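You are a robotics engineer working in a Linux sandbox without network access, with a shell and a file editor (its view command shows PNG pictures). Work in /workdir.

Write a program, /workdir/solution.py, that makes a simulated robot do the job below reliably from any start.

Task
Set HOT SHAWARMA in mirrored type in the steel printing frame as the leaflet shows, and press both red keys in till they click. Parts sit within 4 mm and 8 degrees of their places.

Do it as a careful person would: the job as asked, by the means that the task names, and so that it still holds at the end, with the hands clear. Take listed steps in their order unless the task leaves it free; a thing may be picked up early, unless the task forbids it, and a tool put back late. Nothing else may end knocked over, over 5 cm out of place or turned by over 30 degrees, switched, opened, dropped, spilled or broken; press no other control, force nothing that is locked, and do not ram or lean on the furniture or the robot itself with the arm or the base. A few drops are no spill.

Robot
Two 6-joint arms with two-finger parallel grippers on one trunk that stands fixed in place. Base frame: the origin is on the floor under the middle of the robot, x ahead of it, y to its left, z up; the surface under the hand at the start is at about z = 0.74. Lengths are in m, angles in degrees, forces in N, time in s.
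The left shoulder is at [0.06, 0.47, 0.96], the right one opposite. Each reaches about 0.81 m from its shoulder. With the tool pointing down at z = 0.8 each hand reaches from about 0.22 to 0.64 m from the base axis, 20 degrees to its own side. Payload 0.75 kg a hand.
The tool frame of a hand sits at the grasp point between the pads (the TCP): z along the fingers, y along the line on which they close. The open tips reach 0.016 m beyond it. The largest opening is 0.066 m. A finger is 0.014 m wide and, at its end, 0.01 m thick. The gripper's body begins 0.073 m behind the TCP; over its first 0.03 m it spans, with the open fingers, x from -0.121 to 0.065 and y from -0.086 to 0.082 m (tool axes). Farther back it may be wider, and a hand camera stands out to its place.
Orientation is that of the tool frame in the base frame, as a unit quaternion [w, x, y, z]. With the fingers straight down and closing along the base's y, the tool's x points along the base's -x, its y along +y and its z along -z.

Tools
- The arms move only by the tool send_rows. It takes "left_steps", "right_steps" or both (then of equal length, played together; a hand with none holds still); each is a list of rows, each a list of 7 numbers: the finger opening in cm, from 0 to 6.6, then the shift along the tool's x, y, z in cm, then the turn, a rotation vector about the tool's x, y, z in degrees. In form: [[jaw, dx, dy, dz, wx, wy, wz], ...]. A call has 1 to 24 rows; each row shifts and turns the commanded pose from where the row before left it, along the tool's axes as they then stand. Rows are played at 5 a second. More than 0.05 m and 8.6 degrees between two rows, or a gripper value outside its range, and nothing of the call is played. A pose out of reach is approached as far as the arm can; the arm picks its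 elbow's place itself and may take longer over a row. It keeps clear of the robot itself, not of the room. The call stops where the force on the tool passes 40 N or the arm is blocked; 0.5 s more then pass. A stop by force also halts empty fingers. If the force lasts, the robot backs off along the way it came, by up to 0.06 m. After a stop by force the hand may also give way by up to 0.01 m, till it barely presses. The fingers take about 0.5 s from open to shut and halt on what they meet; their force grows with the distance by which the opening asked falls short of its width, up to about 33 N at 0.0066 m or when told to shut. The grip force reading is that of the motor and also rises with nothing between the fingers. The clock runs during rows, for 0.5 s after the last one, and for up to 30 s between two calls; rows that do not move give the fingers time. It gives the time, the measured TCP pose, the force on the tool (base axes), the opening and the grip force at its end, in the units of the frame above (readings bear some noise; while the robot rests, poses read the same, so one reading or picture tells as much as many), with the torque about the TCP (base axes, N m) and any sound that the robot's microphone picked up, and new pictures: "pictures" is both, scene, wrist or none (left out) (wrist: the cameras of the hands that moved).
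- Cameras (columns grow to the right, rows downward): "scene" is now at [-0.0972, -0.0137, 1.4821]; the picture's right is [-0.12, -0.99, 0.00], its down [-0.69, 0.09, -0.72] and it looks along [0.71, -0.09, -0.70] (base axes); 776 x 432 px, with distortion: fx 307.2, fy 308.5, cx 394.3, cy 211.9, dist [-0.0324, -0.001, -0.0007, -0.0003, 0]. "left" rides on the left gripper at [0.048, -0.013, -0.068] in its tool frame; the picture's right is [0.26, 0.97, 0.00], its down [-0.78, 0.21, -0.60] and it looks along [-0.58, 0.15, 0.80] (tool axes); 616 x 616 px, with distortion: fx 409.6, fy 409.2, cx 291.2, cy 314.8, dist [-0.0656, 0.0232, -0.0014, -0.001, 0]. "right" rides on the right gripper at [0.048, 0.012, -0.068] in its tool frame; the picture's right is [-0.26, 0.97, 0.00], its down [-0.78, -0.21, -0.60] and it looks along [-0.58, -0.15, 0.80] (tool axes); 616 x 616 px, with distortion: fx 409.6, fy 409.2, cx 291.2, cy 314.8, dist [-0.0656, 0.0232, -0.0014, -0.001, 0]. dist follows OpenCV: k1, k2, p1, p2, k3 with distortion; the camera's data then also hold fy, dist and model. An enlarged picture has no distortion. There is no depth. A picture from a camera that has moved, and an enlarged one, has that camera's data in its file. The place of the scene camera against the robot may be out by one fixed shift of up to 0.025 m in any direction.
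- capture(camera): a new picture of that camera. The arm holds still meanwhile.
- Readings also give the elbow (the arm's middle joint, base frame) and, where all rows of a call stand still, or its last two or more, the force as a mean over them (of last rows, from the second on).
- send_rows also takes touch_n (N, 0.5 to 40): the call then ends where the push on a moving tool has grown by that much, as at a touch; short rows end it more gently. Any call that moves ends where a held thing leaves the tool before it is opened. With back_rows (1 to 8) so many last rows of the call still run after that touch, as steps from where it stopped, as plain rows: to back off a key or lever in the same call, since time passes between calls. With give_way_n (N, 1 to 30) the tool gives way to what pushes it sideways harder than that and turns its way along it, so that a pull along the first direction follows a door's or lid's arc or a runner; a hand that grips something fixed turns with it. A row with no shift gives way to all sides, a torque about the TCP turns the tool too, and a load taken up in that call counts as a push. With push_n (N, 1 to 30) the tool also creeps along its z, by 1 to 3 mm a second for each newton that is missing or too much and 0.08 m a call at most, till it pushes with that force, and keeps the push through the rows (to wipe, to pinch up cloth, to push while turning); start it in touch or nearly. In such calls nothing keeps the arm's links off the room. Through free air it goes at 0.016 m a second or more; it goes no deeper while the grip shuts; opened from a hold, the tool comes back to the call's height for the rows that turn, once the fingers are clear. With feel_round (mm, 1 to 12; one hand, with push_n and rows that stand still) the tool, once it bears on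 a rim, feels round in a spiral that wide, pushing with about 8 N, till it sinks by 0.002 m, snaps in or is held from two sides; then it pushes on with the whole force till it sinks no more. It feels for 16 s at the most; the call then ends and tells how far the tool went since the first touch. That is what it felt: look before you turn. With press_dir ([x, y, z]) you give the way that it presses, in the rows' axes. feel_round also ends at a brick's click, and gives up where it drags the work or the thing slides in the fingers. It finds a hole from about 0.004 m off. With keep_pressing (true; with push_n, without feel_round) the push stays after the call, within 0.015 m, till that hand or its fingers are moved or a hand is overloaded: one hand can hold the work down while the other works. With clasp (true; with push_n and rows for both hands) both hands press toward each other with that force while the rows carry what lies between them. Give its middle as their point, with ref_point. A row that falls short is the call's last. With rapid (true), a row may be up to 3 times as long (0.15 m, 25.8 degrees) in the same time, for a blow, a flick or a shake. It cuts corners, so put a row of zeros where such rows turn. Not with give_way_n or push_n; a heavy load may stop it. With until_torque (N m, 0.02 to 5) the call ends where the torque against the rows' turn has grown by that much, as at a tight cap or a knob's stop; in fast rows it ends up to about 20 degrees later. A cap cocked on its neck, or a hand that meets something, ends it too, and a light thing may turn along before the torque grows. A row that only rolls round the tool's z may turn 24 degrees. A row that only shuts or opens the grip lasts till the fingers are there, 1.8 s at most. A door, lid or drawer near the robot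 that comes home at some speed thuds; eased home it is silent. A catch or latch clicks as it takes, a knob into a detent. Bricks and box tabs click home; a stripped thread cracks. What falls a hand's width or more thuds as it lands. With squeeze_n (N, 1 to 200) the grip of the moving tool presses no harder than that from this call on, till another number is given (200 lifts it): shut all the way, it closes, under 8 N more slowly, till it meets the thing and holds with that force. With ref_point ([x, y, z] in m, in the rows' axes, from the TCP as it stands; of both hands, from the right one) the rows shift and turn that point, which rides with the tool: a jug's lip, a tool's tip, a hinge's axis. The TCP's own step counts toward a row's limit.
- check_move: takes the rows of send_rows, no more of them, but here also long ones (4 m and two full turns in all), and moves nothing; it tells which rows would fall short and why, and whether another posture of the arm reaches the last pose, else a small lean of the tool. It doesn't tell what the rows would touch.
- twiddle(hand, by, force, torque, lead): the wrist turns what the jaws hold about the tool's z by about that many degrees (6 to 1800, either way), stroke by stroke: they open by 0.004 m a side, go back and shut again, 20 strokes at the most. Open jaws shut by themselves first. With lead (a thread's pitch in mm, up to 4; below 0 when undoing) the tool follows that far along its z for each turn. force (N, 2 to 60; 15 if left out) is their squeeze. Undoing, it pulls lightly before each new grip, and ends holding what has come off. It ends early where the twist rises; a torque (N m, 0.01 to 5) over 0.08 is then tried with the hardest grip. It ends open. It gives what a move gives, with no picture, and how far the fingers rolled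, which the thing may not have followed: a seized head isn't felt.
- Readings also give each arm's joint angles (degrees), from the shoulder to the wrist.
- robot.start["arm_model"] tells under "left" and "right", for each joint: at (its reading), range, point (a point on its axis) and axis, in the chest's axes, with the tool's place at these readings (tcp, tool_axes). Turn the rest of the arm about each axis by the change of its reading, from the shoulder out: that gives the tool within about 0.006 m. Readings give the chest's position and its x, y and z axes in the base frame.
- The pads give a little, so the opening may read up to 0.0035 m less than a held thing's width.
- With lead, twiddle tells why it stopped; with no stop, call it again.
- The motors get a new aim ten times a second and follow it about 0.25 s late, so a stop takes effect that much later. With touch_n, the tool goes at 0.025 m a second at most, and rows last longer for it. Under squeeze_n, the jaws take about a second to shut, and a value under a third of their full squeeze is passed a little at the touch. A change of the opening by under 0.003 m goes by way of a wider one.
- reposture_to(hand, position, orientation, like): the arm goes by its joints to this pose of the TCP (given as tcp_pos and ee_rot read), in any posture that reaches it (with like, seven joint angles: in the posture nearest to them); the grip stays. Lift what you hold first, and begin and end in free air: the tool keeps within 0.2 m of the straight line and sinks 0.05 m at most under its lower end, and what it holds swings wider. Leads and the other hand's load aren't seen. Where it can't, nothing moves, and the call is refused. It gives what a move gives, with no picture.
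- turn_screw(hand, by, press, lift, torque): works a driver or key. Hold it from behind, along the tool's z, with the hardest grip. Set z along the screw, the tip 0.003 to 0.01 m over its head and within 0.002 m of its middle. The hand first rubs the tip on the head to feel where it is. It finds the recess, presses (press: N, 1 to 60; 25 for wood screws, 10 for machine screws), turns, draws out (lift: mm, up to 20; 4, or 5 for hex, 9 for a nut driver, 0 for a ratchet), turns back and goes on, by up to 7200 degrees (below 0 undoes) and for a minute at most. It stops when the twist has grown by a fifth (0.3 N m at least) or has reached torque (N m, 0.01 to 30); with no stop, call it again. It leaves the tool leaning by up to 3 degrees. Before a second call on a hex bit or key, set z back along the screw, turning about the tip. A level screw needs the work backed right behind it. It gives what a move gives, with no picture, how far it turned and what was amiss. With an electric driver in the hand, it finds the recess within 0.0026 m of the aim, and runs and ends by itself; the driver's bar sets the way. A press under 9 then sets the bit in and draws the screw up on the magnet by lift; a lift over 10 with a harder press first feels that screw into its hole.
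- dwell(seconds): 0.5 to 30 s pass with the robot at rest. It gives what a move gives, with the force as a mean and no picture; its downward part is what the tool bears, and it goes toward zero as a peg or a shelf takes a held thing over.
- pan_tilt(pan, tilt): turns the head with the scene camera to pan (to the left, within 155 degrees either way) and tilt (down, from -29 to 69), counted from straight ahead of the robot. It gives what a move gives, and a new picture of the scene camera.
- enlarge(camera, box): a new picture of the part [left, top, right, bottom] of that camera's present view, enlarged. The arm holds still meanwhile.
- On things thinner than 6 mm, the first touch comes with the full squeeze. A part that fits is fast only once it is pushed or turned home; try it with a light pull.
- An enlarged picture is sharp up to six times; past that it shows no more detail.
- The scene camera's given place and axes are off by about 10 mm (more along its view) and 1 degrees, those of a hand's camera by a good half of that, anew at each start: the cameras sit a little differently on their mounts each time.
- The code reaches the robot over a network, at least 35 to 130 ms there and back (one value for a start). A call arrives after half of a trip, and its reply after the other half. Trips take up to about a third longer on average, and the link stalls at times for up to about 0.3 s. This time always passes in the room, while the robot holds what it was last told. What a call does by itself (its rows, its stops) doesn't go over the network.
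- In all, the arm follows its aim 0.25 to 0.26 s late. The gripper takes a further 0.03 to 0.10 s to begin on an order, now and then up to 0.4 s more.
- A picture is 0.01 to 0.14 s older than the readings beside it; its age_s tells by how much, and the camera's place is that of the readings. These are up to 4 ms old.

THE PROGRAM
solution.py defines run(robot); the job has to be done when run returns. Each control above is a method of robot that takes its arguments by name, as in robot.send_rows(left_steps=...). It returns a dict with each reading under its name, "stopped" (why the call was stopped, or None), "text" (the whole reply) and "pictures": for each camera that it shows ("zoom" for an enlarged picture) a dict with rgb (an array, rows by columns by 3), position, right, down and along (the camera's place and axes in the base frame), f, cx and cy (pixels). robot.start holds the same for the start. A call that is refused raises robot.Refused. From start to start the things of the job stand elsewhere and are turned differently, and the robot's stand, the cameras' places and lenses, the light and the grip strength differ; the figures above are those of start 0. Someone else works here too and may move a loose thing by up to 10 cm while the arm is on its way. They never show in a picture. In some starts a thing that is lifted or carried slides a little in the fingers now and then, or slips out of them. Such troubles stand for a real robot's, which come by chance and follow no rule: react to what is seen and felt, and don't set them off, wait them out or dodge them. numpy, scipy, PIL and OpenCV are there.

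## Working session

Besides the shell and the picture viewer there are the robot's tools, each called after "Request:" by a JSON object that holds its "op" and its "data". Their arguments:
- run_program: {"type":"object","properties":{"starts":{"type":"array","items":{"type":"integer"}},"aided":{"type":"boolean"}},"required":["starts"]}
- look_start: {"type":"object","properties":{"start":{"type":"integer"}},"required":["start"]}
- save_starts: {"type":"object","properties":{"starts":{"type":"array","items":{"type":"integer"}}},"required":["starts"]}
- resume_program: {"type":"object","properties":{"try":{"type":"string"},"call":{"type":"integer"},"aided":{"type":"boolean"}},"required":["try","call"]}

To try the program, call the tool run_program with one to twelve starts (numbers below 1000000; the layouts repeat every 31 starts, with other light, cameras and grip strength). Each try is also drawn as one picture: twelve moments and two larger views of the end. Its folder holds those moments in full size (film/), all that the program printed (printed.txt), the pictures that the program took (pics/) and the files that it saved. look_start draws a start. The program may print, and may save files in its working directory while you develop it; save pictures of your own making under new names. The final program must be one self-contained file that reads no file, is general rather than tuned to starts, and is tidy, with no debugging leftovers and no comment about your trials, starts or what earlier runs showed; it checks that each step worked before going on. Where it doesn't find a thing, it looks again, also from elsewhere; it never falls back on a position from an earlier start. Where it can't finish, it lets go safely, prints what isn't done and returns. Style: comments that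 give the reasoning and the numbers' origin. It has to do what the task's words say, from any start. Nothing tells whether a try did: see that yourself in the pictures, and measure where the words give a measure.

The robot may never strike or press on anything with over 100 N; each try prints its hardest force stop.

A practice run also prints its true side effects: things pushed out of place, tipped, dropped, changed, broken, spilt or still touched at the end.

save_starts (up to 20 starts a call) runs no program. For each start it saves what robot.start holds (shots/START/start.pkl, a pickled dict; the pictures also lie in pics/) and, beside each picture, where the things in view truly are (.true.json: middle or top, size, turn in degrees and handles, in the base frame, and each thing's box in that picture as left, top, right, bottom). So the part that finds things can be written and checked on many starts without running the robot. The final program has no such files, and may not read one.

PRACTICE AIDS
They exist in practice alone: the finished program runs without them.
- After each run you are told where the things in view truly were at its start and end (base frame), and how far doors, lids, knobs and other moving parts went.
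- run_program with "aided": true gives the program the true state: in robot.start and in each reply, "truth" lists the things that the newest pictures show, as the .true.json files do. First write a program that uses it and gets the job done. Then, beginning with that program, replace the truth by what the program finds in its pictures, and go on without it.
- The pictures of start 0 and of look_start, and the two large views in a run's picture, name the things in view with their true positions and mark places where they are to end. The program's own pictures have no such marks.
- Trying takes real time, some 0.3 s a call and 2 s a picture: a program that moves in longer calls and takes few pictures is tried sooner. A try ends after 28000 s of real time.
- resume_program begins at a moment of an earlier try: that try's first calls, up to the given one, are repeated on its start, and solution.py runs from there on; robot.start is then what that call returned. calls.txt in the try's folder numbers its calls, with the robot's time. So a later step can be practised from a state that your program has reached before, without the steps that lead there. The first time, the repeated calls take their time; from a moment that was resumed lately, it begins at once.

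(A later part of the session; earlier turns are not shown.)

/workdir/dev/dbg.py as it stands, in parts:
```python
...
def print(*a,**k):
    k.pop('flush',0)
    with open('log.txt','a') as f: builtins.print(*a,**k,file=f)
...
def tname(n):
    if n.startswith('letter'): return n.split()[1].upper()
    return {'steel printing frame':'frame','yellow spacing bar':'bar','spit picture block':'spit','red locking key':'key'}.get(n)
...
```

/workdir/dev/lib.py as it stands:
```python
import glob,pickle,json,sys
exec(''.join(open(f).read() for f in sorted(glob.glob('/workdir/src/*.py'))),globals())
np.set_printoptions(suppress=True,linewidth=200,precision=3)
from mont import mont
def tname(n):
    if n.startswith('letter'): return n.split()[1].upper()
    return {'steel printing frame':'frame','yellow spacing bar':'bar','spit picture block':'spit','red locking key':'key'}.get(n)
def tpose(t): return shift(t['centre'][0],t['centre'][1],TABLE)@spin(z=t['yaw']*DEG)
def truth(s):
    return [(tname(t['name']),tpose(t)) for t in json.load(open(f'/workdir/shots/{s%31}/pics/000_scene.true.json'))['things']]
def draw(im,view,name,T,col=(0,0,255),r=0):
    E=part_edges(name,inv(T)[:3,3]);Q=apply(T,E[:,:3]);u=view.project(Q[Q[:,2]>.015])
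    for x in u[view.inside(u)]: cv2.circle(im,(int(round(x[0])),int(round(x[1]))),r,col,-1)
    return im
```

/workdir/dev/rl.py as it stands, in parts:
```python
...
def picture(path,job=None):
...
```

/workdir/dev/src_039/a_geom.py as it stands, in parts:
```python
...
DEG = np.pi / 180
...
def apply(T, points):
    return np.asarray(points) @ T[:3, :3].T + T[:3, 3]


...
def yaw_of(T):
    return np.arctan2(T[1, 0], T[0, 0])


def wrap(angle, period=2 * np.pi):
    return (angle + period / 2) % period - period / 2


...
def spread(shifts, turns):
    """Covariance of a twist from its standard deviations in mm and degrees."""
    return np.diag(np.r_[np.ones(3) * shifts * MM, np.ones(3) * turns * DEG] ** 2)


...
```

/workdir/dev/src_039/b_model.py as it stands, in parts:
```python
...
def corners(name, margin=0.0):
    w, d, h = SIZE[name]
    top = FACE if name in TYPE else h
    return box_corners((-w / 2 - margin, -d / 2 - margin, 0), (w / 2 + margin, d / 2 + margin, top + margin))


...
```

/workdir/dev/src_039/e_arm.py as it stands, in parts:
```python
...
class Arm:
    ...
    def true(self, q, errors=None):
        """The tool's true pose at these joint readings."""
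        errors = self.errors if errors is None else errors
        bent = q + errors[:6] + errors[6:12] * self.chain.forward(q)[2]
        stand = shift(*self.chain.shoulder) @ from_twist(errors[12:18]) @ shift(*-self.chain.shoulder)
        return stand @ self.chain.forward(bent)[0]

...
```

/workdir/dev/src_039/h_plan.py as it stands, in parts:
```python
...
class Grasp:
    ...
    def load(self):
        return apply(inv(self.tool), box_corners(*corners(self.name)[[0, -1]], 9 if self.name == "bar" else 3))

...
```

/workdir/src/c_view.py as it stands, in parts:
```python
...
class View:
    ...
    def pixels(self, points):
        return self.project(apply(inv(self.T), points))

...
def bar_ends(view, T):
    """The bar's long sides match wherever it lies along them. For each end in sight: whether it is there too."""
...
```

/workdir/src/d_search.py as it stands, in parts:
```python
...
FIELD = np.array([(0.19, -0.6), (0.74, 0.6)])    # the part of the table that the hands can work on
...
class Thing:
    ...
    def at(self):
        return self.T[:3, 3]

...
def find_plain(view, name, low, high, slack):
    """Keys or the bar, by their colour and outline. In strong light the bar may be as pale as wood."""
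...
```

```bash
cd /workdir && wc -l src/* solution.py && cat dev/col5.py && cat dev/col6.py && cat dev/mk.sh
```

```text
    98 src/a_geom.py
   210 src/b_model.py
   209 src/c_view.py
   188 src/d_search.py
   261 src/e_arm.py
   101 src/f_calibrate.py
   101 src/g_space.py
   137 src/g_stray.py
   290 src/h_plan.py
   604 src/i_job.py
  2168 solution.py
  4367 total
from rl import *
import sys
miss=[];n=0;false=[]
for d in sorted(glob.glob('/workdir/shots/*')):
  s=int(d.split('/')[-1])
  for cam in('scene','right','left'):
    tt=[t for t in json.load(open(f'{d}/pics/000_{cam}.true.json'))['things'] if tname(t['name'])=='bar']
    v=picture(f'{d}/pics/000_{cam}.png')
    f=find_plain(v,'bar',*FIELD,spread([0,0,3],[.5,.5,0]) if cam=='scene' else spread([0,0,10],[4,4,0]))
    t=next(t for t in json.load(open(f'{d}/pics/000_scene.true.json'))['things'] if tname(t['name'])=='bar') if any(tname(t['name'])=='bar' for t in json.load(open(f'{d}/pics/000_scene.true.json'))['things']) else (tt or [None])[0]
    if t is None: continue
    ok=[x for x in f if np.linalg.norm(x.at[:2]-t['centre'][:2])<.06 and abs(wrap(yaw_of(x.T)-t['yaw']*DEG,np.pi))<10*DEG]
    if len(ok)<len(f): false.append((s,cam))
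    if tt and cam=='scene':
        n+=1
        if not ok: miss.append(s)
print(n,len(miss),miss,'false',false)
from rl import *
ims=[]
for s in [0, 1003, 1004, 1008, 1009, 1012, 1013, 1024, 1030, 1031, 1035, 1039, 1047, 1049, 1054, 1067, 1070, 1085, 1093, 1116, 1117, 1128, 1129, 1130, 1132, 3, 4, 9]:
    d=f'/workdir/shots/{s}';v=picture(f'{d}/pics/000_scene.png')
    b=next(t for t in json.load(open(f'{d}/pics/000_scene.true.json'))['things'] if tname(t['name'])=='bar')['box']
    x,y=(b[0]+b[2])//2,(b[1]+b[3])//2
    m=np.zeros_like(v.rgb);m[v.table]=(0,90,0);m[v.wood]=(150,100,40);m[v.red]=(255,0,0);m[v.yellow]=(255,255,0);m[v.white&~v.wood&~v.yellow]=(255,255,255)
    c=np.hstack([a[y-55:y+55,x-40:x+40] for a in(v.rgb,m)]);c=cv2.resize(c,None,fx=2,fy=2,interpolation=0);cv2.putText(c,str(s),(2,16),0,.6,(0,255,255),2);ims.append(c)
cv2.imwrite('/tmp/a.png',np.vstack([np.hstack(ims[i:i+7]) for i in range(0,28,7)])[...,::-1])
#!/bin/bash
# builds solution.py from src: plain (log lines stripped), or with an experiment file and saved state
cd /workdir
if [ -n "$1" ]; then cat src/*.py dev/dbg.py > solution.py
 if [ -n "$2" ]; then echo "BLOB='$(base64 -w0 $2)'" >> solution.py; fi
 cat $1 >> solution.py
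else cat src/*.py | grep -vE '^\s*log\(' > solution.py; fi
python3 -c "import ast;ast.parse(open('solution.py').read())"
```

```bash
cd /workdir && cat src/c_view.py src/d_search.py
```

```text
# ----------------------------------------------------------------------------
# Pictures
# ----------------------------------------------------------------------------

# Logarithms of colour ratios change little with shade. Ink and the bar are told by brightness too,
# as wood and yellow go white when overexposed. Beside each channel is the least fall per pixel
# that counts as an edge, some three times the grain.
CHANNELS = ["wood", "ink", "red", "yellow", "steel", "bright"]
MIX = np.array([[1, -0.5, -0.5], [1.5, 0, -1], [1, -1, 0], [1, 0.3, -0.6], [0.5, -1, 0.5], [0.33, 0.33, 0.33]])
LEAST_FALL = np.array([0.035, 0.04, 0.06, 0.04, 0.012, 0.04])


class View:
    """One picture, its lens, and where its camera stood (`T`, in the world)."""

    def __init__(self, picture):
        self.rgb = picture["rgb"]
        self.size = np.array(self.rgb.shape[1::-1])
        self.f = np.array([picture["f"], picture.get("fy", picture["f"])])
        self.centre = np.array([picture["cx"], picture["cy"]])
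        self.dist = np.array(picture.get("dist", np.zeros(5)))
        axes = np.array([picture["right"], picture["down"], picture["along"]]).T
        self.T = self.given = pose(Rotation.from_matrix(axes).as_matrix(), picture["position"])
        self.hidden = np.zeros(self.rgb.shape[:2], np.uint8)
        r, g, b = cv2.split(np.log(self.smooth()))
        # The table is the greenest large thing in view, and serves as the white balance.
        green = (g - r - np.abs(g - b - 0.2) / 2)[::4, ::4]
        low, high = np.percentile(green, (75, 95))
        self.balance = np.array([np.median(c[::4, ::4][(green >= low) & (green <= high)]) for c in (r, g, b)])
        r, g, b = (c - level for c, level in zip((r, g, b), self.balance))
        # Against it, (red/green, green/blue) is about (0.2, -0.15) for grey things,
        # (0.45, 0.2) for wood, (1.1, 0) for red and (0.3, 0.5 or more) for yellow.
        rg, gb = r - g, g - b
        # At the top of the camera's range both wood and yellow fade, towards (0.1, 0).
        self.glare = self.rgb[..., 0] > 235
        self.table = (rg - 0.4 * gb < 0.14) & (rg < 0.16) & (np.abs(gb) < 0.2) & (rg > -0.2) & ~self.glare
        self.red = (rg > 0.65) & (gb < 0.3) & (gb > -0.35)
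        self.yellow = np.where(self.glare, gb > 0.1 + 0.6 * rg,
                               (gb > 0.3 + 0.9 * np.maximum(rg - 0.25, 0)) & (rg < 0.55) & (rg > 0.05))
        self.wood = ((rg + gb > 0.35) | self.glare & (gb > -0.03)) & ~self.red & ~self.yellow
        self.white = (np.abs(rg - 0.2) < 0.15) & (np.abs(gb + 0.1) < 0.2) & (g > 0.35)

    @functools.lru_cache(2)
    def smooth(self):
        """The offset of 12 grey levels keeps the grain of dark places from blowing up in the logarithm."""
        return cv2.GaussianBlur(np.float32(self.rgb), (0, 0), 0.7) + 12

    def light(self, blur):
        """Brightness in red and green, where wood and ink differ most."""
        return cv2.GaussianBlur(self.smooth() @ np.float32((1, 0.5, 0) / np.exp(self.balance)), (0, 0), blur)

    def project(self, points):
        """Pixels of points given in the camera's axes."""
        p = points[..., :2] / np.maximum(points[..., 2:], 1e-3)
        x, y = p[..., 0], p[..., 1]
        r2 = np.minimum(x * x + y * y, 2.5)    # the lens formula folds back far outside the picture
        k1, k2, p1, p2 = self.dist[:4]
        k = 1 + k1 * r2 + k2 * r2 * r2
        return self.centre + self.f * np.stack([x * k + 2 * p1 * x * y + p2 * (r2 + 2 * x * x),
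                                                y * k + 2 * p2 * x * y + p1 * (r2 + 2 * y * y)], -1)

    def pixels(self, points):
        return self.project(apply(inv(self.T), points))

    def inside(self, pixels, border=3):
        return np.all((pixels >= border) & (pixels <= self.size - 1 - border), -1)

    def cover(self, mask, points, border=3):
        """Paints the convex body with these corners (camera's axes) into the mask."""
        hull = cv2.convexHull(np.int32(np.clip(self.project(points), -5000, 5000)))
        cv2.fillConvexPoly(mask, hull, 1)
        if border:
            cv2.polylines(mask, [hull], True, 1, 2 * border)
        return mask

    def plan(self, image, grid, z, outside=0.0):
        """The image as it would look from straight above, for things at height z."""
        pixels = np.float32(self.pixels(grid.points(z)))
        return cv2.remap(np.float32(image), pixels[..., 0], pixels[..., 1], cv2.INTER_LINEAR,
                         borderValue=(outside,) * 3)


class Grid:
    """A patch of the table in cells; columns run along x and rows along y."""

    def __init__(self, low, high, cell):
        self.low, self.cell = np.array(low[:2], float), cell
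        self.xs, self.ys = (np.arange(low[i], high[i], cell) for i in (0, 1))

    def points(self, z):
        x, y = np.meshgrid(self.xs, self.ys)
        return np.stack([x, y, np.full_like(x, z)], -1)

    def cells(self, points):
        return (np.asarray(points)[..., :2] - self.low) / self.cell


def seek_edges(view, T, edges, reach, hidden):
    """Looks up to `reach` pixels to either side of each edge sample for the steepest fall.
    Gives the points in view, the normals, the pixels found and whether each is a true edge."""
    at = view.project(apply(T, edges[:, :3]))
    ok = view.inside(at) & (apply(T, edges[:, :3])[:, 2] > 0.015)
    ok[ok] = hidden[np.int32(at[ok, 1]), np.int32(at[ok, 0])] == 0
    edges, at = edges[ok], at[ok]
    along, out = (view.project(apply(T, edges[:, :3] + 1e-4 * edges[:, k:k + 3])) - at for k in (3, 6))
    normal = along[:, ::-1] * (-1, 1) / (np.linalg.norm(along, axis=1, keepdims=True) + 1e-12)
    normal *= np.where((normal * out).sum(1) < 0, -1, 1)[:, None]
    steps = np.arange(-reach - 1, reach + 1.01, 0.5)
    line = at[:, None] + normal[:, None] * steps[:, None]
    channel = np.int32(edges[:, 9])
    colours = np.stack([map_coordinates(view.smooth()[..., c], (line[..., 1], line[..., 0]), order=1, mode="nearest")
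                        for c in range(3)], -1)
    profile = (np.log(colours) * MIX[channel][:, None]).sum(-1)
    fall = profile[:, :-2] - profile[:, 2:]
    cell = np.int32(np.clip(line[:, 1:-1], 0, view.size - 1))
    fall[hidden[cell[..., 1], cell[..., 0]] > 0] = 0
    # Of two like edges the nearer is the likelier one.
    rows = np.arange(len(at))
    best = (fall * (1 - 0.5 * (steps[1:-1] / (reach + 1)) ** 2)).argmax(1)
    sharp = fall[rows, best] > LEAST_FALL[channel]
    # Logarithms shift an edge towards its dark side, so its place is taken from the plain
    # colours: the middle of their change within 1.5 pixels.
    near = np.clip(best[:, None] + np.arange(-3, 4), 0, fall.shape[1] - 1)
    change = (colours[:, :-2] - colours[:, 2:])[rows[:, None], near]
    change = (change * change[:, 3:4]).sum(-1)
    change = np.maximum(change - 0.5 * change.max(1, keepdims=True), 0) + 1e-9
    offset = (steps[near + 1] * change).sum(1) / change.sum(1)
    return edges[:, :3], normal, at + normal * offset[:, None], sharp


class Fit:
    """A model laid over a picture. T is its pose in the camera's axes; `free` is the pose that
    the picture alone favours, and `weight` the inverse covariance of a twist of that;
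    `share` of the `count` edge samples in view lie on an edge."""

    def __init__(self, view, edges_from, T, prior, reach, hidden=None, flaw=0.15 * MM):
        hidden = view.hidden if hidden is None else hidden
        first, stiffness = T, np.linalg.inv(prior)
        reaches = [reach * 0.6 ** k for k in range(12) if reach * 0.6 ** k > 3]
        for reach in reaches[:1] + reaches + [3, 3]:
            edges = edges_from(inv(T)[:3, 3])
            points, normal, found, sharp = seek_edges(view, T, edges, reach, hidden)
            self.count = len(points)
            if sharp.sum() < 8:
                self.weight, pull, self.share = np.zeros((6, 6)), np.zeros(6), 0.0
                break
            for _ in range(3):
                seen = apply(T, points)
                at = view.project(seen)
                miss = ((found - at) * normal).sum(1)
                slope = np.stack([((view.project(apply(T, points + 1e-5 * axis)) - at) * normal).sum(1)
                                  for axis in np.eye(3)], 1) / 1e-5
                J = np.c_[slope, np.cross(points, slope)]
                noise = np.hypot(0.4, flaw * view.f[0] / seen[:, 2])
                scale = np.maximum(noise, reach / 4)
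                # Neighbouring samples err alike, so together they count as some 40 at the most.
                w = sharp / (1 + (miss / scale) ** 2) ** 2 / scale ** 2 * min(1.0, 40 / sharp.sum())
                self.weight = J.T @ (J * w[:, None])
                step = np.linalg.solve(self.weight + stiffness, J.T @ (w * miss) - stiffness @ twist_of(inv(first) @ T))
                T = T @ from_twist(step)
                pull = J.T @ (w * miss) - self.weight @ step
            self.share = np.mean(sharp & (np.abs(miss) < 1.8 * noise))
        self.T = T
        self.free = T @ from_twist(np.linalg.solve(self.weight + np.linalg.inv(spread(30, 30)), pull))
        # However many edges agree, model and lens leave a doubt, most of all in the distance.
        ray = np.r_[inv(T)[:3, 3], 0, 0, 0]
        floor = spread(0.1, 0.12) + np.outer(ray, ray) * 0.005 ** 2
        self.weight = self.weight @ np.linalg.inv(np.eye(6) + floor @ self.weight)

    def good(self, share=0.5):
        return self.share >= share and self.share * self.count >= 20


def fit_part(view, name, T, prior, reach):
    return Fit(view, model(name), T, prior, reach)


def fit_near(view, edges_from, starts, doubt, enough=0.8):
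    """Fits a model that is expected at the first of these poses, or else at one of the others, give or
    take `doubt`. The pose found includes what is left of the camera's error at this posture,
    which is just what the next short move has to allow for."""
    best = None
    for T in starts:
        seen = inv(view.T) @ T
        carry = adjoint(inv(seen))
        reach = np.clip(1.2 * np.sqrt(doubt[0, 0]) * view.f[0] / max(seen[2, 3], 0.1), 4, 16)
        fit = Fit(view, edges_from, seen, doubt + carry @ spread(1, 0.3) @ carry.T, reach)
        if best is None or fit.good(best.share + 0.1):    # a pose further off has to match clearly better
            best = fit
        if best.good(enough):
            break
    return view.T @ best.T, best


def bar_ends(view, T):
    """The bar's long sides match wherever it lies along them. For each end in sight: whether it is there too."""
    (x, y, z), verdicts = SIZE["bar"] * (0.5, 0.4, 1), []
    for end in (-1, 1):
        edges = Edges(1 * MM)
        edges.add((end * x, -y, z), (end * x, y, z), (end, 0, 0), "yellow")
        sharp = seek_edges(view, inv(view.T) @ T, edges.array(), 4, view.hidden)[3]
        if len(sharp) >= 3:
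            verdicts.append(sharp.mean() > 0.6)
    return verdicts


def around(T, step):
    return [T @ shift(x * step, y * step) for x, y in itertools.product((0, 1, -1), repeat=2)]

# ----------------------------------------------------------------------------
# Searching a picture for parts
# ----------------------------------------------------------------------------

FIELD = np.array([(0.19, -0.6), (0.74, 0.6)])    # the part of the table that the hands can work on
FACE_CELL = 1.4 * MM    # fine enough for strokes 3.4 mm wide


class Thing:
    """A part as last seen: its name, its pose in the world and how well it matched."""

    def __init__(self, name, T, score=1.0):
        self.name, self.T, self.score = name, T, score

    @property
    def at(self):
        return self.T[:3, 3]

    @property
    def middle(self):
        return apply(self.T, SIZE[self.name][2] / 2 * UP)


def on_table(x, y, yaw):
    return shift(x, y, TABLE) @ spin(z=yaw)


def stencil(layers, yaw, cell, radius):
    """Outlines (in m) with their values, turned by yaw, as a small square image."""
    n, fine = int(np.ceil(radius / cell)), 4
    image = np.zeros(((2 * n + 1) * fine,) * 2, np.float32)
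    for outline, value in layers:
        cells = (np.array(outline) @ turn(yaw * UP)[:2, :2].T / cell + n + 0.5) * fine - 0.5
        cv2.fillPoly(image, [np.int32(np.round(cells * 16))], value, shift=4)
    return cv2.resize(image, (2 * n + 1,) * 2, interpolation=cv2.INTER_AREA)


def rectangle(half, centre=(0, 0)):
    return np.array([(1, 1), (1, -1), (-1, -1), (-1, 1)]) * half + centre


@functools.cache
def face_stencils(name):
    """The brightness of a block's face and the patch it covers, a column for every 7.5 degrees."""
    half = SIZE[name][:2] / 2
    layers = [(rectangle(2 * half), 0.35), (rectangle(half), 1.0)]
    layers += [(np.array(outline) * MM, float(k > 0)) for k, outline in enumerate(TYPE[name][1:])]
    yaws = np.arange(0, 180 if name in SAME_BOTH_WAYS else 360, 7.5) * DEG
    radius = np.hypot(*half) + 2 * MM
    masks = np.array([stencil([(rectangle(half + 2 * MM), 1.0)], yaw, FACE_CELL, radius).ravel() for yaw in yaws]).T
    faces = np.array([cv2.GaussianBlur(stencil(layers, yaw, FACE_CELL, radius), (0, 0), 0.6).ravel() for yaw in yaws]).T
    faces = masks * (faces - (faces * masks).sum(0) / masks.sum(0))
    return yaws, faces / np.linalg.norm(faces, axis=0), masks


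def correlate(image, kernel):
    return cv2.filter2D(image, -1, kernel, borderType=cv2.BORDER_CONSTANT)


def settle_on_table(view, name, T, slack):
    """Lays a part's edges over a rough find. `slack` allows for the camera's own tilt and height."""
    seen = inv(view.T) @ T
    reach = np.clip(2.5 * MM * view.f[0] / seen[2, 3], 3, 14)
    fit = fit_part(view, name, seen, spread([3, 3, 0], [0, 0, 6]) + slack, reach)
    return Thing(name, view.T @ fit.T, fit.share if fit.good(0) else 0.0)


def find_type(view, low, high, slack):
    """All letter and picture blocks that stand face up between two corners of the table."""
    grid = Grid(np.subtract(low[:2], 0.035), np.add(high[:2], 0.035), FACE_CELL)
    blur = 0.4 * grid.cell * view.f[0] / max(view.T[2, 3] - TABLE, 0.05)
    light = view.plan(view.light(blur), grid, TABLE + SHOULDER + MM, 1.5)
    woody = cv2.blur(view.plan(view.wood & (view.hidden == 0), grid, TABLE + SHOULDER), (15, 15)) > 0.25
    pad = 25
    rows, cols = np.nonzero(woody[pad:-pad, pad:-pad]) + np.array([[pad], [pad]])
    scores, yaws = np.zeros((2, len(TYPE), *light.shape), np.float32)
    for k, name in enumerate(TYPE):
        turns, faces, masks = face_stencils(name)
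        side, area = round(len(faces) ** 0.5), masks.sum(0)
        windows = np.lib.stride_tricks.sliding_window_view(light, (side, side))
        for i in range(0, len(rows), 500):
            r, c = rows[i:i + 500], cols[i:i + 500]
            patches = windows[r - side // 2, c - side // 2].reshape(len(r), -1)
            variance = (patches * patches) @ masks - (patches @ masks) ** 2 / area
            match = patches @ faces / np.sqrt(np.maximum(variance, 0) + 0.01 * area)
            scores[k, r, c], yaws[k, r, c] = match.max(1), turns[match.argmax(1)]
    best = scores.max(0)
    found = []
    for row, col in np.argwhere((best > 0.5) & (best == cv2.dilate(best, np.ones((15, 15))))):
        for k, name in enumerate(TYPE):
            score = scores[k, row - 3:row + 4, col - 3:col + 4]
            if score.max() > best[row, col] - 0.1:
                i, j = np.add(np.unravel_index(score.argmax(), score.shape), (row - 3, col - 3))
                thing = settle_on_table(view, name, on_table(grid.xs[j], grid.ys[i], yaws[k, i, j]), slack)
                if thing.score > 0.4:
                    thing.score = (thing.score + score.max()) / 2
                    found.append(thing)
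    return without_doubles(found)


def without_doubles(things):
    """Two things cannot stand in one place: the better match stays."""
    kept = []
    for thing in sorted(things, key=lambda t: -t.score):
        if not any(overlap(thing, other) for other in kept):
            kept.append(thing)
    return kept


def overlap(a, b):
    def within(one, other):
        return np.all(np.abs((one.middle - other.middle) @ other.T[:3, :3]) < SIZE[other.name] / 2 + 3 * MM)
    return "frame" not in (a.name, b.name) and (within(a, b) or within(b, a))


def blobs(view, mask, low, high, z):
    """Each patch of the mask between two corners of the table, as seen from above at height z."""
    grid = Grid(low, high, 1 * MM)
    plan = np.uint8(view.plan(mask & (view.hidden == 0), grid, z) > 0.5)
    plan = cv2.morphologyEx(plan, cv2.MORPH_OPEN, np.ones((3, 3)))
    for contour in cv2.findContours(plan, cv2.RETR_EXTERNAL, cv2.CHAIN_APPROX_NONE)[0]:
        yield np.float32(contour[:, 0] * grid.cell + grid.low)


def match_outline(view, name, outline, z):
    """The pose in which a box best casts this outline on the plane at height z, and their overlap."""
    def middle(polygon):
        m = cv2.moments(np.float32(polygon / MM))
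        return np.array([m["m10"], m["m01"]]) / max(m["m00"], 1e-6) * MM

    eye, hull = view.T[:3, 3], cv2.convexHull(outline)[:, 0]
    area, centre = cv2.contourArea(outline / MM), middle(hull)
    best = (0.0, None)
    for yaw in np.arange(0, 180, 2 if name == "bar" else 6) * DEG:
        T = on_table(*centre, yaw)
        rays = apply(T, corners(name)) - eye
        cast = cv2.convexHull(np.float32((eye + rays * (z - eye[2]) / rays[:, 2:])[:, :2]))[:, 0]
        move = centre - middle(cast)
        common = cv2.intersectConvexConvex(np.float32((cast + move) / MM), np.float32(hull / MM))[0]
        hull_area = cv2.contourArea(hull / MM)
        score = common / (cv2.contourArea(cast / MM) + hull_area - common) * area / hull_area
        if score > best[0]:
            best = (score, shift(*move) @ T)
    return best


def find_plain(view, name, low, high, slack):
    """Keys or the bar, by their colour and outline. In strong light the bar may be as pale as wood."""
    z = TABLE + SIZE[name][2] / 2
    top = SIZE[name][0] * SIZE[name][1] / MM ** 2
    masks, found = [view.red] if name == "key" else [view.yellow, view.yellow | view.wood | view.glare], []
    lenience = 0.15 * (name == "bar")    # other things resemble a key, but none is so long and thin
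    for outline in itertools.chain(*(blobs(view, mask, low, high, z) for mask in masks)):
        if 0.6 * top < cv2.contourArea(outline / MM) < 5 * top:
            score, T = match_outline(view, name, outline, z)
            if score > 0.65 - lenience:
                thing = settle_on_table(view, name, T, slack)
                if thing.score > 0.5 - lenience:
                    thing.score = (thing.score + score) / 2
                    found.append(thing)
    return without_doubles(found)


def find_parts(view, slack):
    """Everything that stands upright on the table in this picture, and is wholly in it."""
    return (find_type(view, *FIELD, slack) + find_plain(view, "key", *FIELD, slack)
            + find_plain(view, "bar", *FIELD, slack))


def find_frame(view, low, high):
    """A rough pose of the frame: a rectangle that is not table, ringed by table, red at one end."""
    grid = Grid(low, high, 3 * MM)
    visible = view.hidden == 0
    solid = view.plan(cv2.blur(np.float32((0.5 - view.table) * visible), (3, 3)), grid, TABLE + 0.7 * RIM)
    red = view.plan(cv2.blur(np.float32(view.red & visible), (3, 3)), grid, TABLE + RIM)
    body = [(rectangle(FRAME_HALF + 14 * MM), -1.0), (rectangle(FRAME_HALF), 1.0), (rectangle(BED_HALF), 0.2)]
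    marks = [(rectangle(MARK_HALF + 2 * MM, (MARK_X, y)), 1.0) for y in (-LINE_Y, LINE_Y)]
    best = (0.0, None)
    for yaw in np.arange(0, 360, 4) * DEG:
        kernels = [stencil(layers, yaw, grid.cell, 0.14) for layers in (body, marks)]
        shape, marked = (correlate(image, k / np.abs(k).sum()) for image, k in zip((solid, red), kernels))
        score = 2 * shape + np.minimum(marked, 0.4)
        row, col = np.unravel_index(score.argmax(), score.shape)
        if score[row, col] > best[0]:
            best = (score[row, col], on_table(grid.xs[col], grid.ys[row], yaw))
    return Thing("frame", best[1], best[0]) if best[0] > 0.6 else None
```

```bash
cd /workdir && export PYTHONPATH=dev:$PYTHONPATH && cat > dev/col7.py <<'E'
from rl import *
ims=[]
for s,cam in [(1007,'scene'),(1022,'scene'),(1025,'left'),(1070,'scene'),(1074,'scene'),(1113,'scene'),(1124,'left'),(1131,'scene'),(29,'right')]:
    d=f'/workdir/shots/{s}';v=picture(f'{d}/pics/000_{cam}.png')
    f=find_plain(v,'bar',*FIELD,spread([0,0,3],[.5,.5,0]) if cam=='scene' else spread([0,0,10],[4,4,0]))
    t=next(t for t in json.load(open(f'{d}/pics/000_scene.true.json'))['things'] if tname(t['name'])=='bar')
    im=v.rgb.copy()
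    for x in f:
        ok=np.linalg.norm(x.at[:2]-t['centre'][:2])<.06 and abs(wrap(yaw_of(x.T)-t['yaw']*DEG,np.pi))<10*DEG
        print(s,cam,ok,np.round(x.at,3),round(yaw_of(x.T)/DEG),round(x.score,2),bar_ends(v,x.T),'true',np.round(t['centre'],3),t['yaw'])
        p=v.pixels(apply(x.T,corners('bar')))
        cv2.polylines(im,[cv2.convexHull(np.int32(p))],True,(0,255,0) if ok else (255,0,255),1)
        if not ok: c=np.int32(p.mean(0))
    h=100 if cam=='scene' else 200
    im=cv2.copyMakeBorder(im,h,h,h,h,0)[c[1]:c[1]+2*h,c[0]:c[0]+2*h]
    im=cv2.resize(im,(400,400),interpolation=cv2.INTER_CUBIC);cv2.putText(im,f'{s} {cam}',(2,16),0,.6,(0,255,255),2);ims.append(im)
cv2.imwrite('/tmp/a.png',np.vstack([np.hstack(ims[i:i+3]) for i in range(0,9,3)])[...,::-1])
E
python3 dev/col7.py
```

```text
1007 scene True [ 0.39 -0.21  0.74] 2 0.79 [np.True_, np.True_] true [ 0.37 -0.21  0.75] 2.0
1007 scene False [ 0.73 -0.02  0.74] 88 0.48 [np.True_, np.False_] true [ 0.37 -0.21  0.75] 2.0
1022 scene True [ 0.35 -0.24  0.74] 12 0.77 [np.True_, np.True_] true [ 0.32 -0.24  0.75] 12.0
1022 scene False [ 0.72 -0.48  0.74] 90 0.44 [np.False_, np.False_] true [ 0.32 -0.24  0.75] 12.0
1025 left False [ 0.72 -0.08  0.74] 92 0.56 [np.True_, np.True_] true [ 0.4  -0.36  0.75] -156.0
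1070 scene True [ 0.37 -0.21  0.74] 161 0.8 [np.True_, np.True_] true [ 0.36 -0.22  0.75] -20.0
1070 scene False [ 0.72 -0.04  0.74] 90 0.5 [np.True_, np.True_] true [ 0.36 -0.22  0.75] -20.0
1074 scene True [ 0.44 -0.01  0.74] 96 0.86 [np.True_, np.True_] true [ 0.44 -0.02  0.75] 97.0
1074 scene False [ 0.72 -0.33  0.74] 89 0.56 [np.True_, np.True_] true [ 0.44 -0.02  0.75] 97.0
1113 scene True [ 0.32 -0.21  0.74] 176 0.68 [np.True_, np.True_] true [ 0.31 -0.21  0.75] -4.0
1113 scene False [0.42 0.58 0.74] 173 0.49 [np.True_, np.False_] true [ 0.31 -0.21  0.75] -4.0
1124 left False [0.72 0.04 0.74] 84 0.45 [np.True_, np.False_] true [ 0.35 -0.21  0.75] 13.0
1131 scene True [ 0.39 -0.24  0.74] 3 0.81 [np.True_, np.True_] true [ 0.37 -0.21  0.75] 2.0
1131 scene False [ 0.72 -0.05  0.74] 90 0.55 [np.True_, np.True_] true [ 0.37 -0.21  0.75] 2.0
29 right True [ 0.37 -0.17  0.74] 15 0.91 [np.True_, np.True_] true [ 0.37 -0.17  0.75] 12.0
29 right False [ 0.73 -0.05  0.74] 92 0.47 [np.False_, np.False_] true [ 0.37 -0.17  0.75] 12.0
```

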